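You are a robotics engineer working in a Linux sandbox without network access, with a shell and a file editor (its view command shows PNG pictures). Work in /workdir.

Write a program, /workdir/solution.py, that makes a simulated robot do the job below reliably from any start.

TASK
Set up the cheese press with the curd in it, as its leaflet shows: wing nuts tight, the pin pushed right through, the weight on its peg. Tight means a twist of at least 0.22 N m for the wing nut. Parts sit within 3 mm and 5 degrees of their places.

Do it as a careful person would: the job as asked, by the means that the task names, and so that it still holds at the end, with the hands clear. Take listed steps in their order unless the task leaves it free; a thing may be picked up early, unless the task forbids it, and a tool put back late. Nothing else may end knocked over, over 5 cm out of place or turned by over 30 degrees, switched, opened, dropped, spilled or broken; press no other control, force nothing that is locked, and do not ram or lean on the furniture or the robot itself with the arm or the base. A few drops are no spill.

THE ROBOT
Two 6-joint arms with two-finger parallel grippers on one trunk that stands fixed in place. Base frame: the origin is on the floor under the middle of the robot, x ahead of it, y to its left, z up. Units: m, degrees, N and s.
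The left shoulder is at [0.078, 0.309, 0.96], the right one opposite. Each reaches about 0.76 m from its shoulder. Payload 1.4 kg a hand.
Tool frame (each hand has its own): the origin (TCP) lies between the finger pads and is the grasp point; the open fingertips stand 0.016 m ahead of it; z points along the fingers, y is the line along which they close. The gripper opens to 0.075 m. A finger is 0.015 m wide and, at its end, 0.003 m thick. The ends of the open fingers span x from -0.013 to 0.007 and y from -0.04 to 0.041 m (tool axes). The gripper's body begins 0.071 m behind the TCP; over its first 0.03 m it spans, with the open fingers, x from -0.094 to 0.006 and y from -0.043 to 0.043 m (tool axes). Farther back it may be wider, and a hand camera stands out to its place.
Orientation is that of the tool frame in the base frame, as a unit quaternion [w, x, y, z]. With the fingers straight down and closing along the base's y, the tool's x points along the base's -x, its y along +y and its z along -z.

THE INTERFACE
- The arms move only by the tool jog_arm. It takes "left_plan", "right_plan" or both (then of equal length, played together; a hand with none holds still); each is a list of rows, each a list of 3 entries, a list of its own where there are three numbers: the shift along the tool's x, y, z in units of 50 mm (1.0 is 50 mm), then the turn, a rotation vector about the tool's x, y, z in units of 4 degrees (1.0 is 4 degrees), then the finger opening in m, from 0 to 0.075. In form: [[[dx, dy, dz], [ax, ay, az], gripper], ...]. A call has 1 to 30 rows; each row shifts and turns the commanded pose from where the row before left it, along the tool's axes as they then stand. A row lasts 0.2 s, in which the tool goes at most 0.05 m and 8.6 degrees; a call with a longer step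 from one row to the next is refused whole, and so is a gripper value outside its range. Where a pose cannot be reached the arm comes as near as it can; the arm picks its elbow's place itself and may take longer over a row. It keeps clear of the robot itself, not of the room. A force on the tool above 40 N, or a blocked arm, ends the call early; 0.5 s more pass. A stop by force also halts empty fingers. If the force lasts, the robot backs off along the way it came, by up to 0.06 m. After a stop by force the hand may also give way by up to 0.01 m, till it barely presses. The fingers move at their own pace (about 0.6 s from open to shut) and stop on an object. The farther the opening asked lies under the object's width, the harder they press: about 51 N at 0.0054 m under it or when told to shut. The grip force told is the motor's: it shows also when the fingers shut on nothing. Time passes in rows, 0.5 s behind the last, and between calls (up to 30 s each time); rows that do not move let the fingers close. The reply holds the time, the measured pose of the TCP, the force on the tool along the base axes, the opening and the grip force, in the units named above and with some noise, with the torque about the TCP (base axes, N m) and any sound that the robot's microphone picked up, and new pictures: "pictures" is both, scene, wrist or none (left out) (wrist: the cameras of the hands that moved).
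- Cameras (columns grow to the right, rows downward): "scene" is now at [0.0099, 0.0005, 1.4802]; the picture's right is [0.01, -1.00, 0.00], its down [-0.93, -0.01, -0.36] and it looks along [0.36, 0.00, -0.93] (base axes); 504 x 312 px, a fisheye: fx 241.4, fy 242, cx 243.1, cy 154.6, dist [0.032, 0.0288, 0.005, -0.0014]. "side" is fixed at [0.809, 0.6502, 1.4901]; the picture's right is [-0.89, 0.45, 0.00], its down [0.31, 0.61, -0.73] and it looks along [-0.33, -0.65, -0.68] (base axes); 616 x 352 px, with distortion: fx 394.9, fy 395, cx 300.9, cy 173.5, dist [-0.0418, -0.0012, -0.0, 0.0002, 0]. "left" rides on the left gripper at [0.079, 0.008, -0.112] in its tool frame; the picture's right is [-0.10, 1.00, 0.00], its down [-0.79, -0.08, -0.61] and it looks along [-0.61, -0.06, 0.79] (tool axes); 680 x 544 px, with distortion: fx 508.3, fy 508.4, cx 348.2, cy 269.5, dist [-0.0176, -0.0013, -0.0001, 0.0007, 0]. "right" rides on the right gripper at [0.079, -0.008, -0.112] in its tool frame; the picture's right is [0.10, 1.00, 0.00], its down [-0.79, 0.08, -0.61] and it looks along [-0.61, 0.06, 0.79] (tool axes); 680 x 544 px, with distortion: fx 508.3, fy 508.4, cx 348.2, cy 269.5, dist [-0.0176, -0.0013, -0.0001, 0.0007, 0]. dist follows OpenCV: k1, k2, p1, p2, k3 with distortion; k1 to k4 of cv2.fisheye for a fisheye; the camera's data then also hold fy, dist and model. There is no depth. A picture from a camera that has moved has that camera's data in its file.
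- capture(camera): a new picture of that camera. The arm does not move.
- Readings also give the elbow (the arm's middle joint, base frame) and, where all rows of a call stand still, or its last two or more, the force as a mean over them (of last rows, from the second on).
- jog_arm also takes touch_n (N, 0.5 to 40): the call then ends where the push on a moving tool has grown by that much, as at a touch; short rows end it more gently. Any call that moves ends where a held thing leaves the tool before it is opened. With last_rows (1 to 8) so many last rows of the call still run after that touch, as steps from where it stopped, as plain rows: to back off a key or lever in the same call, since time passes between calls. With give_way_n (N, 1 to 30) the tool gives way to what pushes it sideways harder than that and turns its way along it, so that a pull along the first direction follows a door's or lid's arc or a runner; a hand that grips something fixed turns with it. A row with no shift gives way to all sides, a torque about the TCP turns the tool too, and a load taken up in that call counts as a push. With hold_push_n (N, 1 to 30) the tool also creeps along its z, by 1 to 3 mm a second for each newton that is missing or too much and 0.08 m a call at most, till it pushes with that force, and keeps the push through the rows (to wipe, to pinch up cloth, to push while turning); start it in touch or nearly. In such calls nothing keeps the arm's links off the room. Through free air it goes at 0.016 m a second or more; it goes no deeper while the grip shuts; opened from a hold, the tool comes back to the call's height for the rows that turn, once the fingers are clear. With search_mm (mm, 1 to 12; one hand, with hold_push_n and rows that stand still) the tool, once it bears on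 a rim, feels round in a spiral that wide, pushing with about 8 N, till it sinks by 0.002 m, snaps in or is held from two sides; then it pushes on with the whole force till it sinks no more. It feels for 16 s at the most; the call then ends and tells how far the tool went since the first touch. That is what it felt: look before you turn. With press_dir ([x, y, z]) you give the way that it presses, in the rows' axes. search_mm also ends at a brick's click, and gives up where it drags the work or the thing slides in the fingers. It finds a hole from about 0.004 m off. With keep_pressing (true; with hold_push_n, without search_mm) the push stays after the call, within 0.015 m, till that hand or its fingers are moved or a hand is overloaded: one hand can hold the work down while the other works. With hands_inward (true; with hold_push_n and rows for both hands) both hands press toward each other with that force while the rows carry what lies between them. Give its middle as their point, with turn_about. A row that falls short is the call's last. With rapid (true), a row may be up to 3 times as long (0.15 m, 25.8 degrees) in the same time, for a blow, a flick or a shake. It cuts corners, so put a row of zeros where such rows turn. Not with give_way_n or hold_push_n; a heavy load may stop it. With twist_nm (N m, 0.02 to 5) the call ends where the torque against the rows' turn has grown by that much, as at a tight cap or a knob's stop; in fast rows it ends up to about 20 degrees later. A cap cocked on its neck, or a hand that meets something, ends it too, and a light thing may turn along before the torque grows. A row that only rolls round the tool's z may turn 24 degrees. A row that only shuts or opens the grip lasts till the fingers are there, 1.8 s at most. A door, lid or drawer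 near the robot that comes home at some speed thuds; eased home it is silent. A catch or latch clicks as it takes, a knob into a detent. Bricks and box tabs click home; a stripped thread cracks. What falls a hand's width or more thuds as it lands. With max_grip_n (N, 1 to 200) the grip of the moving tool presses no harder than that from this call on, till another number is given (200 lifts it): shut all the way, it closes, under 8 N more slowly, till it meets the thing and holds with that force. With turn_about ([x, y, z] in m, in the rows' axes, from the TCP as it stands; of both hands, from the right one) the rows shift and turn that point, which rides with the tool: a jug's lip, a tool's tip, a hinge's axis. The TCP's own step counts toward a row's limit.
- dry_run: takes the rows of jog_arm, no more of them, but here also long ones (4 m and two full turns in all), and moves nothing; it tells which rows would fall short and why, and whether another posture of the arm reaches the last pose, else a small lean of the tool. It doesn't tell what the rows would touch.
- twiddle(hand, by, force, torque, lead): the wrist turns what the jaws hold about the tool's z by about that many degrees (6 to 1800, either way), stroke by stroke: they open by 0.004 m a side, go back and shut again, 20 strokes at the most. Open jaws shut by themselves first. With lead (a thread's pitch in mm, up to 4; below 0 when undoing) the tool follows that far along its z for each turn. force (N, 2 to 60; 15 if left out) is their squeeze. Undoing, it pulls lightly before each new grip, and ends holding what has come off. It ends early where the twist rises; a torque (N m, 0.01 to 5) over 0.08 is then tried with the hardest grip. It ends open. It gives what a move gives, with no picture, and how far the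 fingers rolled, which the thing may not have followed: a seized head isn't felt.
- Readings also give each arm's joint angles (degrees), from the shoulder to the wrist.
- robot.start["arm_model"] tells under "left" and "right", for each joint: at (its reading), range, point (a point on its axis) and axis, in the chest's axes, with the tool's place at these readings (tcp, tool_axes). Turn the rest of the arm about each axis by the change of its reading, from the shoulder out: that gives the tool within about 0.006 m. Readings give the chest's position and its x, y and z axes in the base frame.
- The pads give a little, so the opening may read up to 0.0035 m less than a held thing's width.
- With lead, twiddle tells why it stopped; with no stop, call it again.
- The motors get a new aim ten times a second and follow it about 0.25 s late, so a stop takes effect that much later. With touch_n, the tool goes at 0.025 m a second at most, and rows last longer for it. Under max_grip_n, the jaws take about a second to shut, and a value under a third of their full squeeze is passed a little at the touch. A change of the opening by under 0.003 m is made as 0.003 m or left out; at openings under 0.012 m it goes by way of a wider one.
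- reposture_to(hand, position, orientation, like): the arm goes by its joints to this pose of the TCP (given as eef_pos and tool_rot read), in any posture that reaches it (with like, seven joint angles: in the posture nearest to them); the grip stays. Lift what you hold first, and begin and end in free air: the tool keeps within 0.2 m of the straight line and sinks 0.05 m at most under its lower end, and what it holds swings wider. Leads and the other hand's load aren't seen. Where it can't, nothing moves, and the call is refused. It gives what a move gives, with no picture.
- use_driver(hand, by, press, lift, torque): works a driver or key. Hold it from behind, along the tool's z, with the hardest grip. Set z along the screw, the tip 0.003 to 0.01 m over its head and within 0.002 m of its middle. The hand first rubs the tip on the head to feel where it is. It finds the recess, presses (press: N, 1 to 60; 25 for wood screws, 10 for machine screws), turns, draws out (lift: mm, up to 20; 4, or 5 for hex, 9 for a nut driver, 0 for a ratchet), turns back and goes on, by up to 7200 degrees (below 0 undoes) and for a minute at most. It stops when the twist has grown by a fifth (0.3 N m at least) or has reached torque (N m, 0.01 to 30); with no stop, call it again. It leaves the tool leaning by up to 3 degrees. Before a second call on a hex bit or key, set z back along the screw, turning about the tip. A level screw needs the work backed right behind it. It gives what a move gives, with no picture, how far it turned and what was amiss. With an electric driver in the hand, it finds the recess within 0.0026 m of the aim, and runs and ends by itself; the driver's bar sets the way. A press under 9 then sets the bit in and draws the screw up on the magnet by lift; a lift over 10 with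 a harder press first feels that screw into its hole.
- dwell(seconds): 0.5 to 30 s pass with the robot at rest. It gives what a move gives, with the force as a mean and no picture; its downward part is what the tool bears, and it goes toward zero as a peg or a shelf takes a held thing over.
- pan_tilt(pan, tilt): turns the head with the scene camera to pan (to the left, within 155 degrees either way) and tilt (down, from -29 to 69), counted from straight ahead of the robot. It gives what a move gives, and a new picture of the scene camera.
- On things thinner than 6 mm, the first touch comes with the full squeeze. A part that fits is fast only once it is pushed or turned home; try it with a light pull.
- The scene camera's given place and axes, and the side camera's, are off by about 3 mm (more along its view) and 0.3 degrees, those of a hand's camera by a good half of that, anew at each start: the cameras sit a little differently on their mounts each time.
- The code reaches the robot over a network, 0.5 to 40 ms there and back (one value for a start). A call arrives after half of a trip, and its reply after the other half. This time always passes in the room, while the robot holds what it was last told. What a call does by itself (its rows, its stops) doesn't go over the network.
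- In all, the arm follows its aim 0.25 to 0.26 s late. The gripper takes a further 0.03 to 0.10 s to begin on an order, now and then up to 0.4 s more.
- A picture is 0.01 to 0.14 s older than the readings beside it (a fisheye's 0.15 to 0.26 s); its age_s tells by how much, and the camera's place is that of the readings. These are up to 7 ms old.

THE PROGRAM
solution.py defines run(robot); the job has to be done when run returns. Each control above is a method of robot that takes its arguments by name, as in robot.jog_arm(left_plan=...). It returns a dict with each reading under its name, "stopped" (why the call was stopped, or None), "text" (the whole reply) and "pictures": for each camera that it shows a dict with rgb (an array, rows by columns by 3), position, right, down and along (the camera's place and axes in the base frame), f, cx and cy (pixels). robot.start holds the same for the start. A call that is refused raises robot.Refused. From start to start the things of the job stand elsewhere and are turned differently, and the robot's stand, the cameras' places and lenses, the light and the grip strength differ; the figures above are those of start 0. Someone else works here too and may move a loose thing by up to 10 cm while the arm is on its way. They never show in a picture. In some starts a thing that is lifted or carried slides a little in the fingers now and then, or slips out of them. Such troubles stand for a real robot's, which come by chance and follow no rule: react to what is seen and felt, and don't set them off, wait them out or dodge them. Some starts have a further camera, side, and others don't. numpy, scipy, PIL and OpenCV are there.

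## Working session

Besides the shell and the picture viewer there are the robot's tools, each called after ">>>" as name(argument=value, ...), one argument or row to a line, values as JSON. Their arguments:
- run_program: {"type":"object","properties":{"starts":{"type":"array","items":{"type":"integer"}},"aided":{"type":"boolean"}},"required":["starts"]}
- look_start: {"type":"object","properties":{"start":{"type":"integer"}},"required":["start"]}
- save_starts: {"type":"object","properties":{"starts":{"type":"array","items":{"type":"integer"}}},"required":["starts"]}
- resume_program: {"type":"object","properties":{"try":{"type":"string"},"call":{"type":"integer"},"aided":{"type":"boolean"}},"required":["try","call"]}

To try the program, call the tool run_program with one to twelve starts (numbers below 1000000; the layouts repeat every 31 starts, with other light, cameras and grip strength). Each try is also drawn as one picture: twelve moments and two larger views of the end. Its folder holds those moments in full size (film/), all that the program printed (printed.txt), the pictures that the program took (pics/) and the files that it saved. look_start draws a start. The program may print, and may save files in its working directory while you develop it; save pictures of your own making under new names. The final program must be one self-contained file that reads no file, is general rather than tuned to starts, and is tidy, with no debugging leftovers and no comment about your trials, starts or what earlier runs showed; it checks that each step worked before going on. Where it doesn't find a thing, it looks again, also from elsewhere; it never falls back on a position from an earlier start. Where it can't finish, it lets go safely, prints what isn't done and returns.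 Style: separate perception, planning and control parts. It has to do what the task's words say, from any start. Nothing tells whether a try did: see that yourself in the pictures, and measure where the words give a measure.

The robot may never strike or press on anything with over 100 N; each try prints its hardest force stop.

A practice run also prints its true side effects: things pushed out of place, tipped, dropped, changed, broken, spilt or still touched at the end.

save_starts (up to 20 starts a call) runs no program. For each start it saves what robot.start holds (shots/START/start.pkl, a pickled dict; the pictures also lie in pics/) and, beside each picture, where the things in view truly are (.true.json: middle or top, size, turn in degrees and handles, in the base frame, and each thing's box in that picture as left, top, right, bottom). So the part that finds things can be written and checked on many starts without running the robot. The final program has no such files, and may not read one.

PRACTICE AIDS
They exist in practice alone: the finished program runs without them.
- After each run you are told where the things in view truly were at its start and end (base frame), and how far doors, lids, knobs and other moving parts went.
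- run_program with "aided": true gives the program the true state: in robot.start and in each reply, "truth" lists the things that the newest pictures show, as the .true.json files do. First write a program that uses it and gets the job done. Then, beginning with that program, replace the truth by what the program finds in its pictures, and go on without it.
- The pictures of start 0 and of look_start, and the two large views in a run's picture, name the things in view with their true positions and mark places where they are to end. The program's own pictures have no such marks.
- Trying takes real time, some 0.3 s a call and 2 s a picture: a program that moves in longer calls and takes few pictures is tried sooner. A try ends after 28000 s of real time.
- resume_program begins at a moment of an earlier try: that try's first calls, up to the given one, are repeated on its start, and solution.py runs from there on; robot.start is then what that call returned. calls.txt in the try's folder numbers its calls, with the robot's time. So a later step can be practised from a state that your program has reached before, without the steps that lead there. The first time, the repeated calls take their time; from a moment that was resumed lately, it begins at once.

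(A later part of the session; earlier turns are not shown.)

```bash
cd /workdir && cat src/20_frames.py src/22_view.py src/26_scene.py
```

```text
# ======================================================================================
# Perception
# ======================================================================================

def spread_of(shift_mm, turn_deg):
    return np.r_[np.broadcast_to(shift_mm, 3) * MM, np.broadcast_to(turn_deg, 3) * DEG]


class Error:
    """Small unknown corrections, and how large they are expected to be."""

    def __init__(self, spread):
        self.spread, self.value = np.array(spread, float), np.zeros(len(spread))


def set_values(errors, values):
    for error, value in zip(errors, values):
        error.value = value


class Frame:
    """A pose in a parent's axes, known up to an error about a pivot.

    The parent is None (the room), another Frame, a Posture, or the name of the hand that holds it.
    """

    def __init__(self, guess, spread, parent=None, pivot=(0, 0, 0)):
        self.assume(guess, spread, parent, pivot)

    def assume(self, guess, spread, parent=None, pivot=(0, 0, 0)):
        self.guess, self.error, self.parent, self.pivot = guess, Error(spread), parent, np.array(pivot, float)

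    def recentre(self):
        """Takes the present pose as the guess for further fits."""
        self.assume(self.local(), self.error.spread, self.parent, self.pivot)

    def local(self):
        return self.stepped(self.error.value)

    def stepped(self, steps):
        return shift(steps[..., :3]) @ turn(steps[..., 3:], carry(self.guess, self.pivot)) @ self.guess

    def carrier(self, postures):
        return postures[self.parent] if self.parent in HANDS else self.parent

    def pose(self, postures=None):
        parent = self.carrier(postures)
        return parent.pose(postures) @ self.local() if parent else self.local()

    def levers(self, postures):
        """For each error on the way to the room, the twist that it gives this frame."""
        parent = self.carrier(postures)
        axes = parent.pose(postures)[:3, :3] if parent else np.eye(3)
        pivot = carry(self.pose(postures), self.pivot)
        own = np.block([[axes, np.cross(pivot, axes.T).T], [np.zeros((3, 3)), axes]])
        return [(self.error, own)] + (parent.levers(postures) if parent else [])


class Thing(Frame):
    def __init__(self, kind, guess, spread, parent=None):
        self.kind, self.shape = kind, SHAPES[kind]
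        super().__init__(guess, spread, parent, self.shape.middle)

    def assume(self, guess, spread, parent=None, pivot=None):
        self.shape = self.shape if parent in HANDS else SHAPES[self.kind]
        super().assume(guess, spread, parent, self.shape.middle if pivot is None else pivot)

    def middle(self, postures=None):
        return carry(self.pose(postures), self.shape.middle)


class Limb:
    """How an arm's true joint angles, its stand and its camera's mount differ from what is read.

    The readings are about right for the fingertips at a usual working place, so a joint's offset
    turns the hand there without shifting it.
    """

    PLAY = np.array([0.15, 0.05, 0, 0.03, 0.1, 0.1]) * DEG
    SAG = np.array([0, 0.13, 0, 0.16, 0.16, 0]) * DEG
    SLACK = np.array([0, 0, 0, 0.12, 0.2, 0]) * DEG

    def __init__(self, start, hand):
        self.hand, self.side = hand, 1 if hand == "left" else -1
        self.reckoned, self.chain = Chain(start, hand), Chain(start, hand, self.stand)
        usual = np.array([0.4, 0.3 * self.side, 0.9])
        screws = self.reckoned.screws(self.reckoned.solve(pose_of(tool_axes(0, 0), usual)))
        self.drift = screws[:3] + np.cross(screws[3:].T, usual).T
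        self.offsets = Error(np.array([0.6, 0.8, 1.5, 3, 2, 2]) * DEG)
        lean = turn(np.array([0.16 * self.side, -0.63, 0]) * DEG, self.reckoned.foot)
        self.footing = Frame(lean, spread_of(3, [0.4, 0.4, 0.01]), pivot=usual)
        mount = inverse(read_tool(start, hand)) @ read_camera(start["pictures"][hand])
        self.camera = Frame(mount, spread_of(1.7, 0.17), hand)

    def errors(self):
        return [self.offsets, self.footing.error, self.camera.error]

    def stand(self):
        return shift(-self.drift @ self.offsets.value) @ self.footing.local()

    def bend(self, joints, heading):
        """True minus read angles: fixed offsets, gear play behind the last motion, and sag."""
        centre = carry(self.chain.tool(joints), [-0.04, 0, -0.14])
        load = self.chain.screws(joints).T @ np.r_[-12 * Z, np.cross(centre, -12 * Z)]
        return self.offsets.value - self.PLAY * heading + self.SAG * load + self.SLACK * np.tanh(load / 0.08)


class Posture:
    """An arm as it stood at one reading."""

    def __init__(self, limb, joints, heading, gap):
        self.limb, self.read, self.gap = limb, joints, gap
        self.strain = limb.bend(joints, heading) - limb.offsets.value
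        self.error = Error(np.array([0.1, 0.06, 0.06, 0.17, 0.17, 0.17]) * DEG)
        self.known = None, None

    def joints(self):
        return self.read + self.strain + self.limb.offsets.value + self.error.value

    def pose(self, postures=None):
        state = np.r_[self.joints(), self.limb.footing.error.value]
        if not np.array_equal(state, self.known[0]):
            self.known = state, self.limb.chain.tool(self.joints())
        return self.known[1]

    def levers(self, postures):
        screws = self.limb.chain.screws(self.joints())
        unshifted = screws - np.vstack([self.limb.drift, np.zeros((3, 6))])
        return [(self.error, screws), (self.limb.offsets, unshifted)] + self.limb.footing.levers(postures)

    def bodies(self):
        return hand_bodies(self.pose(), self.gap)


def read_tool(reading, hand):
    w, x, y, z = reading[hand + "_tool_rot"]
    return pose_of(Rotation.from_quat([x, y, z, w]).as_matrix(), reading[hand + "_eef_pos"])


def read_camera(picture):
    axes = np.array([picture["right"], picture["down"], picture["along"]]).T
    return pose_of(Rotation.from_matrix(axes).as_matrix(), picture["position"])


class Lens:
    def __init__(self, picture):
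        self.size = np.array(picture["rgb"].shape[1::-1])
        self.focal = np.array([picture["f"], picture.get("fy", picture["f"])])
        self.centre = np.array([picture["cx"], picture["cy"]])
        self.dist, self.fisheye = np.array(picture.get("dist", np.zeros(5))), picture.get("model") == "fisheye"

    def project(self, points):
        """Pixels of points given in the camera's axes."""
        depth = np.maximum(points[..., 2], MM)
        x, y, k = points[..., 0] / depth, points[..., 1] / depth, self.dist.tolist()
        square = x * x + y * y
        if self.fisheye:
            radius = np.sqrt(square) + 1e-9
            angle = np.arctan(radius)
            square = angle * angle
            scale = angle / radius * (1 + square * (k[0] + square * (k[1] + square * (k[2] + square * k[3]))))
            u, v = x * scale, y * scale
        else:
            square = np.minimum(square, 2)
            scale = 1 + square * (k[0] + square * (k[1] + square * k[4])) + 2 * k[2] * y + 2 * k[3] * x
            u, v = x * scale + k[3] * square, y * scale + k[2] * square
        return np.stack([u, v], axis=-1) * self.focal + self.centre

    def shows(self, pixels, border=3):
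        return np.all((pixels > border) & (pixels < self.size - 1 - border), axis=-1)

    def index(self, points):
        """The pixel of each point, counted row by row; what lies outside falls on the border."""
        pixels = np.clip(self.project(points) + 0.5, 0, self.size - 1).astype(np.int32)
        return pixels[..., 1] * self.size[0] + pixels[..., 0]

    def covered(self, bodies, grow):
        """Mask of what these bodies, posed in the camera's axes, cover."""
        mask = np.zeros(self.size[::-1], np.uint8)
        for corners in (carry(pose, solid.corners) for shape, pose in bodies for solid in shape.solids):
            if corners[:, 2].min() > 0.02:
                cv2.fillConvexPoly(mask, cv2.convexHull(self.project(corners).round().astype(np.int32)), 1)
        return cv2.dilate(mask, np.ones((2 * grow + 1,) * 2, np.uint8))


def sample(image, pixels, method=cv2.INTER_LINEAR):
    rows = np.asarray(pixels, np.float32).reshape(-1, pixels.shape[-2], 2)
    return cv2.remap(image, rows, None, method).reshape(pixels.shape[:-1] + image.shape[2:])


class Outline:
    """The edges of a posed shape that face an eye.

    corners lie on the sharp solid, points on its rounded edges; out is nought except on the rim.
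    """

    def __init__(self, shape, pose, eye):
        eye = carry(inverse(pose), eye)
        corners, tangents, first, second = shape.edges.transpose(1, 0, 2)
        facing = [np.sum(normal * (eye - corners), axis=1) > 0 for normal in (first, second)]
        rim, keep, mean = (facing[0] ^ facing[1])[:, None], facing[0] | facing[1], first + second
        out = unit(np.cross(tangents, eye - corners))
        out *= np.sign(np.sum(out * mean, axis=1))[:, None]
        core = mean / (1 + np.sum(first * second, axis=1))[:, None]
        points = corners + shape.softs[:, None] * (np.where(rim, out, unit(mean)) - core)
        trust = np.where(rim[:, 0], 1, 1 / (1 + (shape.softs / MM) ** 2))

        centres, axes, radii = shape.stations[:, :3], shape.stations[:, 3:6], shape.stations[:, 6:]
        sideways = np.cross(axes, eye - centres)
        sine = np.minimum(np.abs(radii) / np.maximum(norm(sideways)[:, None], 1e-6), 1)
        sideways, seen = unit(sideways), sine[:, 0] < 1
        spokes = np.sign(radii) * sideways * np.sqrt(1 - sine ** 2) + np.cross(sideways, axes) * sine
        flanks = (centres + spokes * np.abs(radii))[seen]

        self.corners, self.points = (carry(pose, np.vstack([p[keep], flanks])) for p in (corners, points))
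        self.tangents = spin(pose, np.vstack([tangents[keep], axes[seen]]))
        self.out = spin(pose, np.vstack([(out * rim)[keep], spokes[seen]]))
        self.trust = np.r_[trust[keep], np.ones(len(flanks))]


def in_sight(points, eye, bodies, grow):
    clear, rays = np.ones(len(points), bool), eye - points - 0.045 * unit(eye - points)
    for shape, pose in bodies:
        back = inverse(pose)
        clear &= ~shape.crossed(carry(back, points), spin(back, rays), grow)
    return clear


# Brightness, redness and yellowness of each stuff against the table's wood: mean and spread.
TINTS = {"wood": ((0, 0, 0), (0.16, 0.011, 0.06)),
         "pale": ((0, -0.04, -0.03), (0.23, 0.015, 0.07)),
         "green": ((-0.17, -0.243, -0.25), (0.2, 0.022, 0.065)),
         "red": ((-0.25, 0.112, 0.01), (0.27, 0.038, 0.12)),
         "brass": ((-0.2, -0.12, 0.22), (0.31, 0.047, 0.17)),
         "grey": ((0.22, -0.109, -0.3), (0.24, 0.018, 0.07)),
         "dark": ((-0.62, -0.096, -0.26), (0.13, 0.017, 0.055))}
STUFFS = [*TINTS, "glare"]
UNKNOWN = len(STUFFS)


def tints(rgb):
    return np.log(rgb.astype(np.float32) + 60) @ np.float32([[0.3, 1, 0], [0.6, -1.25, 1], [0.1, 0.25, -1]])


def wood_tint(views):
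    """The table's tint in one camera: it is the reddest of the large surfaces."""
    points, found = grid(spaced(0.33, 0.62, 0.01), spaced(-0.5, 0.5, 0.01), [TABLE_TOP]), []
    for view in views:
        pixels = view.project(points)
        found.append(tints(sample(cv2.blur(view.rgb, (3, 3)), pixels)[view.lens.shows(pixels)
                                                                      & view.unhidden(points, [])]))
    found = np.vstack(found)
    low, high = np.percentile(found[:, 1], [72, 95])
    tint = np.median(found[(found[:, 1] >= low) & (found[:, 1] <= high)], axis=0)
    for _ in range(3):
        tint = np.median(found[np.all(np.abs(found - tint) < [0.5, 0.018, 0.15], axis=1)], axis=0)
    return tint


class View:
    """A picture, the camera that took it and the arms as they stood."""

    FAINT = 0.018

    def __init__(self, picture, camera, postures):
        self.lens, self.camera, self.postures = Lens(picture), camera, dict(postures)
        self.rgb = np.asarray(picture["rgb"])
        tone = cv2.GaussianBlur(np.log(self.rgb.astype(np.float32) + 25), (0, 0), 0.6)
        tone = tone @ np.float32([[0.4, 1.0, 0.35], [0.45, -1.0, 0.35], [0.15, 0, -0.7]])
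        dx, dy = (cv2.Scharr(tone, cv2.CV_32F, *order) / 32 for order in ((1, 0), (0, 1)))
        xx, xy, yy = np.sum(dx * dx, axis=2), np.sum(dx * dy, axis=2), np.sum(dy * dy, axis=2)
        self.slopes = np.dstack([xx + yy, xx - yy, 2 * xy]).astype(np.float16)

    def labels(self, wood):
        """Each pixel's stuff; unknown on the hands and on the picture's border."""
        tint = (tints(cv2.GaussianBlur(self.rgb, (0, 0), 0.8)) - wood).astype(np.float32)
        best, labels = np.full(tint.shape[:2], np.inf), np.zeros(tint.shape[:2], np.uint8)
        for label, (mean, spread) in enumerate(np.float32(list(TINTS.values()))):
            cost = (6 + np.square(tint - mean) @ spread ** -2) * np.prod(spread) ** 0.22
            labels[cost < best], best = label, np.minimum(cost, best)
        labels[(self.rgb[..., 0] > 250) & (labels != STUFFS.index("red"))] = STUFFS.index("glare")
        labels[(self.rgb[..., 1] > 236) | (self.rgb[..., 2] > 200)] = STUFFS.index("grey")
        labels[self.covered([body for posture in self.postures.values() for body in posture.bodies()], 5)] = UNKNOWN
        labels[[0, -1]] = labels[:, [0, -1]] = UNKNOWN
        return labels

    def covered(self, bodies, grow):
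        back = inverse(self.pose())
        return self.lens.covered([(shape, back @ pose) for shape, pose in bodies], grow) > 0

    def pose(self):
        return self.camera.pose(self.postures)

    def project(self, points):
        return self.lens.project(carry(inverse(self.pose()), points))

    def unhidden(self, points, things, held_by=None):
        """Which points neither a thing nor a hand covers."""
        eye = self.pose()[:3, 3]
        clear = in_sight(points, eye, [(t.shape, t.pose(self.postures)) for t in things], -0.4 * MM)
        for hand, posture in self.postures.items():
            clear &= in_sight(points, eye, posture.bodies(), (0.3 if hand == held_by else 2) * MM)
        return clear

    def edges_of(self, thing, things):
        """The thing's visible edge points with their pixels, normals in the picture, weights and ways out."""
        line = Outline(thing.shape, thing.pose(self.postures), self.pose()[:3, 3])
        pixels = self.project(line.points)
        keep = self.lens.shows(pixels)
        keep[keep] = self.unhidden(line.corners[keep], {thing, *things}, thing.parent)
        along = self.project(line.points[keep] + line.tangents[keep] * thing.shape.step) - pixels[keep]
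        weights = line.trust[keep] * np.minimum(1, norm(along) / 6)
        return line.points[keep], pixels[keep], unit(along[:, ::-1] * [1, -1]), weights, line.out[keep]

    def edges_near(self, pixels, normals, reach):
        """Offsets and clearness of the four best edges across each normal."""
        steps = np.arange(-reach - 1, reach + 2)
        lines = pixels[:, None] + steps[:, None] * normals[:, None]
< truncated lines 320-322 >
...:, 1]]
        across = np.sum(slopes[..., 1:] * doubled[:, None], axis=2)
        power = np.sqrt(np.maximum(slopes[..., 0] + across, 0) / 2)
        before, here, after = power[:, :-2], power[:, 1:-1], power[:, 2:]
        aligned = np.clip(2.5 * across / (np.abs(slopes[..., 0]) + 1e-9) - 1.2, 0, 1)[:, 1:-1]
        clear = here ** 2 / (here ** 2 + self.FAINT ** 2) * aligned * ((here > before) & (here >= after))
        offsets = steps[1:-1] + np.clip((after - before) / (2 * (2 * here - before - after) + 1e-9), -0.5, 0.5)
        best = np.argsort(-clear, axis=1)[:, :4]
        return np.take_along_axis(offsets, best, 1), np.take_along_axis(clear, best, 1)


class Match:
    """The edges of one thing in one view, with the picture's edges near them."""

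    def __init__(self, view, thing, things, reach):
        self.view, self.thing = view, thing
        self.points, pixels, normals, self.weights, out = view.edges_of(thing, things)
        if self.weights.sum() < 6:
            return
        self.offsets, self.clear = view.edges_near(pixels, normals, reach)
        moved = view.project(self.points + 0.1 * MM * np.eye(3)[:, None]) - pixels
        slope = np.sum(moved * normals, axis=2).T / (0.1 * MM)
        self.rows, self.swell = np.hstack([slope, np.cross(self.points, slope)]), np.sum(slope * out, axis=1)

    def pull(self, moved, width):
        """Where each edge point is drawn to, and how surely."""
        near = self.clear * np.exp(-0.5 * ((self.offsets - moved[:, None]) / width) ** 2)
        total = near.sum(axis=1)
        return np.sum(near * self.offsets, axis=1) / (total + 1e-9), total / (total + 0.15)

    def weighted(self, weights):
        """The rows times their weights, less what a slightly thicker or thinner outline would explain."""
        share = weights * self.swell
        return self.rows.T * weights - np.outer(self.rows.T @ share, share) / (share @ self.swell + (0.25 * MM) ** -2)

    def supported(self):
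        return self.weights @ np.max(self.clear * np.exp(-0.5 * (self.offsets / 1.3) ** 2), axis=1)


def support(matches):
    """The share of the edges that the pictures bear out."""
    return sum(match.supported() for match in matches) / (sum(match.weights.sum() for match in matches) + 8)


def matches_of(views, seen, things, reach):
    matches = [Match(view, thing, things, reach) for view in views for thing in seen]
    return [match for match in matches if match.weights.sum() >= 6]


def adjust(views, seen, free, things=(), reaches=(8, 4, 3)):
    """Changes the free errors till the edges of the seen things lie on those in the views."""
    ends = np.cumsum([len(error.value) for error in free])
    slots = {error: slice(end - len(error.value), end) for error, end in zip(free, ends)}
    stiffness = np.concatenate([error.spread for error in free]) ** -2
    for reach in reaches:
        matches, rows = matches_of(views, seen, things, reach), []
        for match in matches:
            twist = np.zeros((6, ends[-1]))
            for sign, frame in ((1, match.thing), (-1, match.view.camera)):
                for error, lever in frame.levers(match.view.postures):
                    if error in slots:
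                        twist[:, slots[error]] += sign * lever
            rows.append(twist)
        value, step = np.concatenate([error.value for error in free]), np.zeros(ends[-1])
        for width in np.geomspace(reach / 2, max(0.8, reach / 5), 6):
            normal, drive = np.diag(stiffness), -stiffness * value
            for match, twist in zip(matches, rows):
                target, sure = match.pull(match.rows @ (twist @ step), width)
                weights = match.weights * sure * min(1, 80 / match.weights.sum()) / max(1, width / 2) ** 2
                weighted = match.weighted(weights)
                normal += twist.T @ (weighted @ match.rows) @ twist
                drive += twist.T @ (weighted @ target)
            step = np.linalg.solve(normal, drive)
        for error in free:
            error.value = error.value + step[slots[error]]
    return np.linalg.inv(normal)



class Scene:
    """What is known of the table and of the things on it."""

    def __init__(self, limbs):
        self.limbs, self.things, self.wood, self.failed_takes = limbs, [], {}, []
        self.rng, self.table = np.random.default_rng(0), Table()
        self.unseen_height = 0

    def all(self, kind):
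        return [thing for thing in self.things if thing.kind == kind]

    def held(self, hand):
        return next((thing for thing in self.things if thing.parent == hand), None)

    def loose(self):
        """The things that lie about: not in a hand and not in the press."""
        return [thing for thing in self.things if thing.parent is None and thing.kind != "base"]

    def press(self):
        return [thing for thing in self.things if isinstance(thing.parent, Thing) or thing.kind == "base"]

    def on_base(self):
        """The loose parts that lie on the base or lean on it."""
        base, = self.all("base")
        deck = box(both(148), both(63), (DECK - 2, ROD_TOP))
        return [thing for thing in self.loose() if thing.kind not in FLAT
                and deck.distance(carry(inverse(base.pose()) @ thing.pose(), thing.shape.points)).min() < 0]

    def ground(self, places):
        """The height of the table, or of the board or the base on it."""
        heights = np.full(len(places), TABLE_TOP)
        for thing in self.all("board") + self.all("base"):
            slab = thing.shape.solids[0]
            under = slab.distance(carry(inverse(thing.pose()), np.c_[places, heights * 0 + TABLE_TOP + 0.007])) < 0
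            heights[under] = TABLE_TOP + slab.corners[:, 2].max()
        return heights

    def room_distance(self, points, nearer=1):
        """How far the points are from the wall, the trunk, the leaflets and, so many times over, the table."""
        top = nearer * (points[..., 2] - TABLE_TOP - self.unseen_height)
        top = np.maximum(top, self.table.near - 0.01 - points[..., 0])
        gaps = np.minimum(top, points[..., 1] - self.table.right)
        near = points[..., 0] < 0.28
        for solid in TRUNK if near.any() else ():
            gaps[near] = np.minimum(gaps[near], solid.distance(points[near]))
        for pose in self.table.leaflets:
            gaps = np.minimum(gaps, LEAFLET.distance(carry(inverse(pose), points)))
        return gaps

    def cells(self, step):
        """Places on the table in front of the leaflets."""
        table = self.table
        places = grid(np.arange(table.near - 0.01, 0.82, step), np.arange(table.right + 0.005, table.left, step))
        behind = [carry(inverse(pose), np.c_[places, np.zeros(len(places))]) for pose in table.leaflets]
        return places[np.all([(p[:, 0] < -0.005) | (np.abs(p[:, 1]) > 0.23) for p in behind], axis=0)]

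    def sheets(self, views, whole=False, without=None):
        """What the views show of the table top, or all that they show."""
        for camera in {view.camera.parent for view in views} - set(self.wood):
            self.wood[camera] = wood_tint([view for view in views if view.camera.parent == camera])
        floor = None if whole else np.pad(self.cells(0.005), ((0, 0), (0, 1)), constant_values=TABLE_TOP)
        sheets = [Sheet(view, self.wood[view.camera.parent], floor) for view in views]
        for sheet, thing in itertools.product(sheets, self.things):
            if thing.kind != "board" and thing is not without:
                sheet.explain(thing)
        return sheets

    def learn_table(self, view):
        """From the head's picture: the table and its two boards."""
        sheet, = self.sheets([view], whole=True)
        self.table.learn(sheet, self.rng)
        self.things = []
        search = Search(self, [sheet], self.cells(Search.CELL))
        for _ in range(2):
            board, fit = search.find("board")
            if fit < 0.3:
                raise Trouble("the boards are not to be seen")
            self.things.append(board)
            sheet.explain(board)

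    def learn_things(self, head_view, views):
        """From the hands' pictures: how the arms truly stand, and where the parts are."""
        for limb in self.limbs.values():
            own = self.sheets([view for view in views if view.camera is limb.camera], whole=True)
            calibrate(limb, own, self.things, self.rng)
            self.tie([sheet.view for sheet in own], [], (12, 8))
        self.tie(views + [head_view], self.things, (6, 4))
        for kinds, shown, least in ((["base"], views + [head_view], 0.3), (COUNTS, views, 0.5), (COUNTS, views, 0.3)):
            self.search(shown, kinds, least)
            self.tie(views + [head_view], self.things, (5, 3))

    def review(self, views):
        """Forgets the loose parts that the views do not bear out, and looks for all that is missing."""
        self.follow(views, [], reaches=(8, 5))
        self.tie(views, self.loose() + self.all("base"), (6, 4, 3))
        self.things = [thing for thing in self.things
                       if thing not in self.loose() or thing.kind == "board" or self.fit(thing, views) > 0.3]
        self.search(views, COUNTS, 0.3)
        for thing in self.loose():
            thing.recentre()

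    def search(self, views, kinds, poorest):
        """Adds what is still missing of these kinds, as far as it shows; the clear finds come first."""
        sheets = self.sheets(views)
        search = Search(self, sheets, self.cells(Search.CELL))
        for least in (0.5, poorest):
            for kind in kinds:
                while len(self.all(kind)) < COUNTS[kind]:
                    thing, fit = search.find(kind)
                    if fit < least:
                        break
                    self.things.append(thing)
                    for sheet in sheets:
                        sheet.explain(thing)

    def tie(self, views, free, reaches):
        """Fits the arms' errors, and the places of the free things, to many views at once."""
        hands = {view.camera.parent for view in views} & set(HANDS)
        errors = [error for hand in sorted(hands) for error in self.limbs[hand].errors()]
        errors += [view.postures[view.camera.parent].error if view.camera.parent else view.camera.error
                   for view in views]
        adjust(views, self.things, errors + [thing.error for thing in free], self.things, reaches)

    def follow(self, views, free, seen=None, reaches=(8, 4, 3)):
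        """Fits the free things, and the arms as they stood, to pictures from close by."""
        postures = [view.postures[frame.parent] for view in views for frame in (view.camera, *free)
                    if frame.parent in HANDS]
        adjust(views, seen or self.things, [frame.error for frame in dict.fromkeys(postures + free)], self.things,
               reaches)

    def catch(self, thing, views, seen=None):
        """Fits a thing that may be well off its guess: of several starts, the best one counts. Tells its fit."""
        def fit_from(start, reaches):
            set_values(errors, [start, *first[1:]])
            self.follow(views, [thing], seen, reaches)
            moved = norm((thing.error.value - first[0]) / thing.error.spread)
            found.append((self.fit(thing, views) - 0.012 * moved, moved, [error.value for error in errors]))
            return found[-1][0]

        errors = [thing.error] + [posture.error for view in views for posture in view.postures.values()]
        first, found = [error.value for error in errors], []
        if fit_from(first[0], (8, 4, 3)) < GOOD_FIT + 0.07 and fit_from(first[0], (3, 3)) < GOOD_FIT > found[0][0]:
            starts = self.nudges(thing) if thing.kind == "base" else self.by_colour(thing, views)
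            any(fit_from(start, (10, 6, 4, 3)) > GOOD_FIT for start in starts)
        _, moved, values = max(found, key=lambda entry: entry[0])
        set_values(errors, values)
        if moved > 2:
            thing.recentre()
            self.follow(views, [thing], seen, (4, 3))
        return self.fit(thing, views)

    def nudges(self, base):
        """Errors of the base a little way off its present one, most of them along its length."""
        steps = [np.r_[spin(base.pose(), way) * MM, 0, 0, 0] for way in (7 * X, 7 * Y, 15 * X)] + [np.r_[0, 0, 0, Z * 3 * DEG]]
        return [base.error.value + sense * step for step in steps for sense in (1, -1)]

    def by_colour(self, thing, views):
        """Errors of a thing with which it lies on pixels of its colour."""
        def score(steps, _):
            poses = thing.stepped(thing.error.value + steps)
            return sum(sheet.scores(thing.shape, camera @ poses)[0] for sheet, camera in zip(sheets, cameras))

        sheets = self.sheets(views, True, thing)
        cameras = [inverse(view.pose()) @ thing.pose(view.postures) @ inverse(thing.local()) for view in views]
        return [thing.error.value + climb(score, width * thing.error.spread, self.rng, 7, 160) for width in (1, 2, 3)]

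    def fit(self, thing, views):
        """The share of the thing's edges that the views bear out; the base stands for the whole press."""
        return support(matches_of(views, self.press() if thing.kind == "base" else [thing], self.things, 3))

    def confirm(self, thing, views):
        """Whether a part sits in the press as is assumed; if it does not, it counts as loose again."""
        self.follow(views, [*self.all("base"), thing], self.press())
        seated, fit = (thing.local(), thing.error.spread, thing.parent, thing.pivot), self.fit(thing, views)
        shown = sum(match.weights.sum() for match in matches_of(views, [thing], self.things, 3))
        middle, axis = thing.middle(), thing.pose()[:3, 2]
        thing.assume(thing.local(), spread_of([2, 2, 4], 3), thing.parent)
        best = self.catch(thing, views, self.press())
        elsewhere = norm(thing.middle() - middle) > 0.0035 or angle_between(thing.pose()[:3, 2], axis) > 5 * DEG
        if elsewhere and best > max(fit + 0.2, 0.5) or shown > 40 and (fit if elsewhere else best) < 0.22:
            thing.assume(thing.pose(), LOCATED)
            return False
        thing.assume(*seated)
        return True

    def locate(self, thing, views, radius):
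        """Looks for a thing within a radius of where it was; False if it is not there."""
        self.things.remove(thing)
        self.follow(views, [])
        cells = self.cells(Search.CELL)
        search = Search(self, self.sheets(views), cells[norm(cells - thing.middle()[:2]) < radius])
        found, fit = max(search.best_of(thing.kind, [thing.pose()]), search.find(thing.kind), key=lambda f: f[1])
        self.things.append(thing)
        if fit > 0.4:
            thing.assume(found.pose(), found.error.spread / 2)
            self.follow(views, [thing], reaches=(4, 3))
            thing.assume(thing.pose(), LEVEL if thing.kind in FLAT else LOCATED)
        return fit > 0.4
```

```bash
cd /workdir && cat src/70_rig.py src/90_job.py
```

```text
# ======================================================================================
# Control
# ======================================================================================

class Friction:
    """By how much each joint's command has to pass its aim: a droop, and a lead the way it is heading."""

    def __init__(self):
        self.value = np.array([[0, -0.2, -0.2, 0, 0, 0], [0.43, 1.1, 1.05, 0.8, 0.82, 0.88]]).T * DEG
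        self.doubt = np.tile(np.diag([0.3, 0.2]) ** 2, (6, 1, 1))

    def wander(self, share):
        self.doubt += min(share, 1) * np.diag([0.2, 0.07]) ** 2

    def learn(self, heading, lag, noise):
        """Takes in what the joints lag behind after a move, or after a hum without heading; noise is in degrees."""
        self.wander(0.08)
        rows = np.c_[np.abs(heading) if heading.any() else np.ones(6), heading]
        spread = (self.doubt @ rows[..., None])[..., 0]
        gain = spread / (np.sum(spread * rows, axis=1) + noise ** 2)[:, None]
        self.value += gain * np.clip(lag, -1.5 * DEG, 1.5 * DEG)[:, None]
        self.doubt -= gain[:, :, None] * spread[:, None]

    def droop(self):
        return self.value[:, 0]

    def lead(self):
        return self.value[:, 1].clip(0.15 * DEG, 2.2 * DEG)


class Stroke:
    """The last stretch to a pose of the tool.

    Friction lets a joint that hardly moves stop anywhere. So the hand turns a little while its foci
    go straight along the way: then every joint keeps moving, and the stroke ends alike each time.
    """

    LEAST = np.array([0.6, 1.4, 1.4, 1.1, 1.1, 1.1]) * DEG
    TURNS = grid(*[np.linspace(-4, 4, 13) * DEG] * 3)

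    def __init__(self, chain, tool, way, foci, length):
        self.way, self.focus, self.length, self.turn = way, foci.mean(axis=0), length, self.TURNS
        last, first, farthest = (chain.solve(self.before(tool, length * count)) for count in range(3))
        aside = norm(np.cross(np.cross(self.TURNS[:, None], spin(tool, foci - self.focus)), way)).max(axis=1)
        moves = np.minimum(np.abs(last - first), np.sign(last - first) * (first - farthest))
        costs = (np.sum(np.clip(1 - moves / self.LEAST, 0, 1.3) ** 2, axis=1) + (aside / 0.003) ** 2
                 + (norm(self.TURNS) / (14 * DEG)) ** 2 + 9 * (chain.spare(farthest) < 2 * DEG))
        self.turn = self.TURNS[np.argmin(np.nan_to_num(costs, nan=np.inf))]

    def before(self, tool, distance):
        """The tool's pose that far before the end."""
        return shift(-self.way * distance) @ turn(-self.turn * distance / self.length, carry(tool, self.focus)) @ tool


class Arm:
    """Turns wanted joint angles into rows.

    Friction keeps each joint behind its command, so the command leads by that much. A hum shakes the
    joints free of it, which lets a part find its own way along a fit.
    """

    STIFFNESS = np.array([80, 80, 80, 10, 10, 10.0])
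    HUM = np.array([2.7, 2.4, -2.2, -2.7, 2.8, 2.7])

    def __init__(self, start, hand):
        self.hand, self.limb, self.friction = hand, Limb(start, hand), Friction()
        self.chain, self.reckoned = self.limb.chain, self.limb.reckoned
        self.heading, self.play = np.zeros(6), np.zeros(6)
        self.opening, self.burden, self.posture = WIDE_OPEN, 0, None
        self.note(start)
        self.rest_command()

    def note(self, reading):
        read = self.reckoned.solve(read_tool(reading, self.hand))
        told = np.array(reading[self.hand + "_joint angles"])[Chain.JOINTS] * DEG
        read = read if np.abs(read - told).max() < DEG else told
        last, self.gap = self.posture, reading[self.hand + "_finger_gap"]
        self.posture = Posture(self.limb, read, self.play, self.gap)
        if last:
            self.posture.error.value = last.error.value * np.exp(-effort(last.read, read) / 1.5)
            self.friction.wander(effort(last.read, read))

    def rest_command(self):
        """After a stop the robot's command is where the arm stands."""
        self.command = self.posture.read.copy()
        self.command_pose = self.reckoned.tool(self.command)

    def joints(self):
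        return self.posture.joints()

    def tool(self):
        return self.posture.pose()

    def reaching(self, tools):
        joints = self.chain.solve(tools)
        if np.min(self.chain.spare(joints)) < 0.5 * DEG:
            raise Trouble(f"the {self.hand} arm does not reach")
        return joints

    def line(self, first, last, step):
        """Postures a step apart on the hand's straight way from one pose to another."""
        length = max(norm((last - first)[:3, 3]), 0.1 * norm(rotation_vector(last @ inverse(first))))
        return self.reaching(between(first, last, np.linspace(0, 1, int(length / step) + 2)[1:]))

    def exerting(self, joints, force, at, torque=(0, 0, 0)):
        """The extra lead with which the arm exerts a force at a point, and a torque."""
        return self.chain.screws(joints).T @ np.r_[force, np.cross(at, force) + torque] / self.STIFFNESS

    def command_for(self, joints, heading):
        """The command that brings the joints to these true angles, each heading this way or standing."""
        self.heading, self.play = heading, np.where(heading, heading, self.play)
        self.aim = joints - self.limb.bend(joints - self.joints() + self.posture.read, self.play) - self.posture.error.value
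        return (self.aim + self.friction.droop() + self.friction.lead() * heading
                + self.exerting(joints, Z * self.burden, self.chain.tool(joints)[:3, 3]))

    def rows_to(self, command, least=1):
        """Rows from the present command to a new one."""
        command, count = command.clip(*(self.chain.limits + [0.01, -0.01]).T), least
        while True:
            poses = self.reckoned.tool(np.linspace(self.command, command, count + 1))
            poses[0] = self.command_pose
            steps = inverse(poses[:-1]) @ poses[1:]
            shifts, turns = steps[:, :3, 3], rotation_vector(steps)
            size = max(norm(shifts).max() / 0.048, norm(turns).max() / (8.3 * DEG))
            if size <= 1:
                break
            count = max(count + 1, int(count * size))
        self.command, self.command_pose = command, poses[-1]
        return [[(s / 0.05).tolist(), (t / (4 * DEG)).tolist(), self.opening] for s, t in zip(shifts, turns)]

    def glide_rows(self, path, extras=None):
        """Rows through true joint angles; extras are added to the lead."""
        rows, reached = [], self.joints()
        for joints, extra in zip(path, np.zeros(len(path)) if extras is None else extras):
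            moving = np.abs(joints - reached) > 0.08 * DEG
            rows += self.rows_to(self.command_for(joints, np.sign(joints - reached) * moving) + extra)
            reached = np.where(moving, joints, reached)
        return rows + self.still(1)

    def stroke_rows(self, first, last):
        """Rows that bring the joints to rest at one posture and then, all together, to another."""
        heading = np.sign(last - first)
        rows = self.glide_rows([first]) + self.rows_to(self.command_for(first, heading))
        return rows + self.rows_to(self.command_for(last, heading), 3) + self.still(2)

    def centres(self, tools):
        """The commands about which the arm hums to be at these poses."""
        self.play = np.zeros(6)
        return np.array([self.command_for(joints, np.zeros(6)) for joints in self.reaching(tools)])

    def hum_rows(self, centres, size, to_come=0):
        """Rows that shake about each command in turn; that fades unless there are more beats to come."""
        beats = to_come + np.arange(len(centres))[::-1]
        shakes = np.outer(np.minimum(size, 0.45 + 0.11 * beats) * (-1) ** beats, self.HUM * self.friction.lead())
        return [row for command in (*(centres + shakes), centres[-1]) for row in self.rows_to(command)]

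    def wriggle_rows(self, tool, centre, force):
        """Rows that keep up a force at a point while the hand twists to and fro about the force's line."""
        angles = 15 * DEG * np.tile([0.5, 1, 0.5, 0, -0.5, -1, -0.5, 0], 3)
        path = self.reaching(turn(unit(force) * angles[:, None], centre) @ tool)
        return self.glide_rows(path, [self.exerting(joints, force, centre) for joints in path])

    def scrub_rows(self, joints, heading, focus, way, push, sideways):
        """Rows that keep pushing along the way while a sideways force of these sizes goes round."""
        across = unit(np.cross(way, Z if abs(way[2]) < 0.7 else X))
        forces = push * way + sideways[:, None] * (rotation(way * np.arange(len(sideways))[:, None] * 60 * DEG) @ across)
        command = self.command_for(joints, heading * [0, 1, 1, 0, 0, 0])
        return [row for force in forces for row in self.rows_to(command + self.exerting(joints, force, focus))]

    def learn(self, noise):
        """To be called after a move through free air."""
        self.friction.learn(self.heading, self.aim - self.posture.read, noise)

    def still(self, count):
        return [[[0, 0, 0], [0, 0, 0], self.opening]] * count


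class Rig:
    """The robot's calls, with the latest readings kept in the arms."""

    def __init__(self, robot):
        self.robot, self.reading = robot, robot.start
        self.arms = {hand: Arm(robot.start, hand) for hand in HANDS}
        self.lenses = {hand: Lens(robot.start["pictures"][hand]) for hand in HANDS}

    def postures(self):
        return {hand: arm.posture for hand, arm in self.arms.items()}

    def note(self, reading):
        self.reading = reading
        for arm in self.arms.values():
            arm.note(reading)

    def send(self, plans, may_stop=False, **options):
        """Plays the rows of one arm, or of both together; tells why the robot ended them early, if it did."""
        count = max(map(len, plans.values()))
        plans = {arm: rows + arm.still(count - len(rows)) for arm, rows in plans.items()}
        for first in range(0, count, 30):
            call = {arm.hand + "_plan": rows[first:first + 30] for arm, rows in plans.items()}
            try:
                self.note(self.robot.jog_arm(**call, pictures="none", **options))
                reason = self.reading["stopped"] or "out of reach" in self.reading["text"] and "out of reach"
            except self.robot.Refused as refusal:
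                reason = str(refusal)
            if reason:
                for arm in plans:
                    self.rest(arm)
                if not may_stop:
                    raise Trouble(f"a move was stopped: {reason}")
                return reason
        return ""

    def rest(self, arm):
        """After a stop: makes the pose in which the arm stands the one that further rows start from."""
        arm.rest_command()
        x, y, z, w = Rotation.from_matrix(arm.command_pose[:3, :3]).as_quat()
        with contextlib.suppress(self.robot.Refused):
            self.note(self.robot.reposture_to(hand=arm.hand, position=arm.command_pose[:3, 3].tolist(),
                                              orientation=[w, x, y, z], like=np.insert(arm.command / DEG, 2, 0).tolist()))

    def ease(self, arm, first, last, step=0.003, size=1.0):
        """A straight move that gives way to a light touch."""
        shares = np.r_[np.linspace(0, 1, len(arm.line(first, last, step)) + 1)[1:], np.ones(7)]
        centres = arm.centres(between(first, last, shares))
        for beats in np.array_split(np.arange(len(shares)), 1 + (len(shares) - 1) // 28):
            self.send({arm: arm.hum_rows(centres[beats], size, len(shares) - 1 - beats[-1])})

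    def settle(self, arm, tool):
        """A short and exact move through free air."""
        for _ in range(3):
            self.ease(arm, arm.tool(), tool, 0.003, 1.2)
            arm.learn(0.15)
            if norm((arm.tool() - tool)[:3, 3]) < MM:
                break

    def travel(self, arm, stops):
        """A long move through free air, which slows down at its end."""
        last = stops[-2] if len(stops) > 1 else arm.joints()
        ease = min(0.5, 0.04 / (effort(last, stops[-1]) + 1e-9))
        self.send({arm: arm.glide_rows([*stops[:-1], stops[-1] + (last - stops[-1]) * ease, stops[-1]])})
        arm.learn(0.5)

    def glide(self, arm, tool, step=0.008):
        """A straight move of the hand."""
        self.send({arm: arm.glide_rows(arm.line(arm.tool(), tool, step)) + arm.still(1)})

    def advance(self, arm, vector, step=0.005):
        self.glide(arm, shift(vector) @ arm.tool(), step)

    def stroke(self, arm, stroke, tool, short=0):
        """Makes the stroke to a pose, or rehearses it in free air, ending this far short of the pose."""
        ends = arm.reaching(np.array([stroke.before(tool, short + stroke.length), stroke.before(tool, short)]))
        self.send({arm: arm.stroke_rows(*ends)})
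        if short:
            arm.learn(0.1)

    def scrub(self, arm, tool, focus, way, push):
        """Rubs a part round on the rim that it has met, so that it slips into the fit."""
        self.send({arm: arm.scrub_rows(arm.reaching(tool), arm.heading, carry(tool, focus), way, push,
                                      np.linspace(0.9, 1.3, 12))})

    def wind(self, arm, axis, angle, step, twist):
        """Turns the hand clockwise about an axis, following a thread; True if it meets this twist on the way."""
        centre, way = axis[:3, 3], -axis[:3, 2]
        turns = way * np.linspace(0, angle, int(angle / step) + 2)[1:, None]
        path = arm.chain.solve(shift(turns * PITCH * MM / (2 * np.pi)) @ turn(turns, centre) @ arm.tool())
        path = path[np.logical_and.accumulate(arm.chain.spare(path) > DEG)]
        rows = arm.glide_rows(path, [arm.exerting(joints, way, centre) for joints in path])
        return "torque" in self.send({arm: rows}, may_stop=True, twist_nm=twist)

    def grip(self, arm, opening, force=None):
        arm.opening = opening
        self.send({arm: arm.still(3)}, **({"max_grip_n": force} if force else {}))

    def relax(self, arm):
        """Stops pressing on what the hand touches."""
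        self.send({arm: arm.rows_to(arm.command_for(arm.joints(), np.zeros(6)))})

    def look(self, hand):
        picture = self.robot.capture(camera=hand)["pictures"][hand]
        return View(picture, self.arms[hand].limb.camera, self.postures())

    def look_from_head(self, pan, tilt):
        self.note(self.robot.pan_tilt(pan=pan, tilt=tilt))
        self.note(self.robot.dwell(seconds=0.5))
        picture = self.robot.capture(camera="scene")["pictures"]["scene"]
        return View(picture, Frame(read_camera(picture), spread_of(4, 0.35)), self.postures())


# ======================================================================================
# The job
# ======================================================================================

class Job:
    """The leaflet's steps, each checked and tried again if it goes wrong."""

    TRIES = 5
    HEAD_TURNS = ((0, 62), (8, 55), (-8, 68))

    def __init__(self, robot):
        self.hands, self.seats = Hands(robot), seats()
        self.rig, self.scene = self.hands.rig, self.hands.scene
        self.done = self.mishaps = 0

    def steps(self):
        """Pairs of a step's name and of what does it."""
        steps = [("finding the parts", self.survey), ("clearing the base", self.clear_base),
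                 ("bringing the base within reach", self.bring_base)]
        for seat in self.seats:
            steps.append((f"fitting the {seat.kind}", functools.partial(self.install, seat)))
            if seat.kind == "nut":
                steps.append(("tightening the nut", functools.partial(self.tighten, seat)))
        return steps + [("taking the hands clear", self.hands.park)]

    def attempt(self, name, step):
        for _ in range(self.TRIES):
            try:
                step()
                return True
            except (Trouble, ValueError) as trouble:
                print(f"While {name}: {trouble}.")
                self.mishaps += 1
                self.recover()
        return False

    def recover(self):
        """Empties and parks the hands, and finds the press again."""
        for _ in range(3):
            try:
                self.hands.disengage()
                if self.done:
                    self.find_base()
                for hand, arm in self.hands.arms.items():
                    if self.scene.held(hand):
                        self.hands.unload(arm)
                return self.hands.park()
            except (Trouble, ValueError) as trouble:
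                print(f"While clearing up: {trouble}.")

    # ---- Finding things ----

    def survey(self):
        hands, scene = self.hands, self.scene
        scene.unseen_height = 0.16
        hands.park()
        head_view = self.rig.look_from_head(*self.HEAD_TURNS[self.mishaps % 3])
        scene.learn_table(head_view)
        scene.learn_things(head_view, hands.look_round(8))
        if not scene.all("base"):
            raise Trouble("the base is not to be seen")
        scene.unseen_height = 0
        for thing in scene.things:
            thing.recentre()

    def review(self):
        """Looks over the whole table again, for what has been missed, moved or dropped."""
        self.hands.park()
        self.scene.unseen_height = 0.12
        try:
            views = self.hands.look_round(7)
        finally:
            self.scene.unseen_height = 0
        self.scene.review(views)

    def find(self, kind, place):
        """The loose part of a kind that lies nearest to a place, seen from close by."""
        for _ in range(3):
            for thing in sorted(set(self.scene.all(kind)) & set(self.scene.loose()), key=lambda t: norm(t.middle() - place)):
                if self.hands.inspect(thing, 0.04) or self.hands.inspect(thing, 0.14):
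                    return thing
                self.scene.things.remove(thing)
            self.review()
        raise Trouble(f"the {kind} is not to be seen")

    def find_base(self):
        base, = self.scene.all("base")
        if not any(self.hands.inspect(base, radius) for radius in (0.06, 0.15, 0.15)):
            raise Trouble("the base is not to be seen")

    # ---- The steps ----

    def clear_base(self):
        """Puts aside what lies on the base."""
        for kind, place in [(thing.kind, thing.middle()) for thing in self.scene.on_base()]:
            thing = self.find(kind, place)
            mover = Mover(self.scene, self.hands.parked(), thing)
            stage = mover.staging()
            take, = mover.takes(thing.pose()[None], stage)
            if take.hand and thing in self.scene.on_base():
                if not self.hands.pick(thing, take):
                    raise Trouble(f"the {kind} has been moved")
                self.hands.put_down(self.hands.arms[take.hand], stage)

    def bring_base(self):
        base, = self.scene.all("base")
        drag = Drag(self.scene, base)
        for _ in range(6):
            for rod, way, after in drag.plan(self.scene.loose()):
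                take = drag.grasp(self.hands.parked(), rod, way, after)
                if take.hand:
                    break
            else:
                return
            self.hands.drag(base, take, way, after)
            self.hands.park()
            self.find_base()

    def fetch(self, seat):
        """Takes a part in a way in which it reaches its seat; tells the arm that holds it."""
        hands, scene = self.hands, self.scene
        host = scene.all(seat.host)[0]
        place = carry(host.pose(), seat.pose[:3, 3])
        for _ in range(6):
            thing = self.find(seat.kind, place)
            take, goal = Mover(scene, hands.parked(), thing).plan(goal_of(seat, host.pose()))
            if hands.pick(thing, take):
                if goal.exact:
                    return hands.arms[take.hand]
                hands.put_down(hands.arms[take.hand], goal)
            place = thing.middle()
        raise Trouble(f"the {seat.kind} cannot be brought to its place")

    def install(self, seat):
        hands, (base,) = self.hands, self.scene.all("base")
        base.assume(levelled(base.pose()), STANDING)
        arm = self.fetch(seat)
        thing = self.scene.held(arm.hand)
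        hands.present(arm, seat)
        (hands.insert_pin if seat.kind == "pin" else hands.insert)(arm)
        hands.leave(arm)
        seat.thing = thing

    def tighten(self, seat):
        turning = Turning(self.scene, self.hands.parked(), seat)
        for _ in range(60):
            if self.hands.screw(seat.thing, *turning.take(seat.thing)):
                return
        raise Trouble("the nut does not get tight")


def run(robot):
    job = Job(robot)
    steps = job.steps()
    while job.done < len(steps) and job.attempt(*steps[job.done]):
        job.done += 1
    if job.done < len(steps):
        print("Not done: " + ", ".join(name for name, _ in steps[job.done:]) + ".")
    else:
        print("The press is set up.")
```

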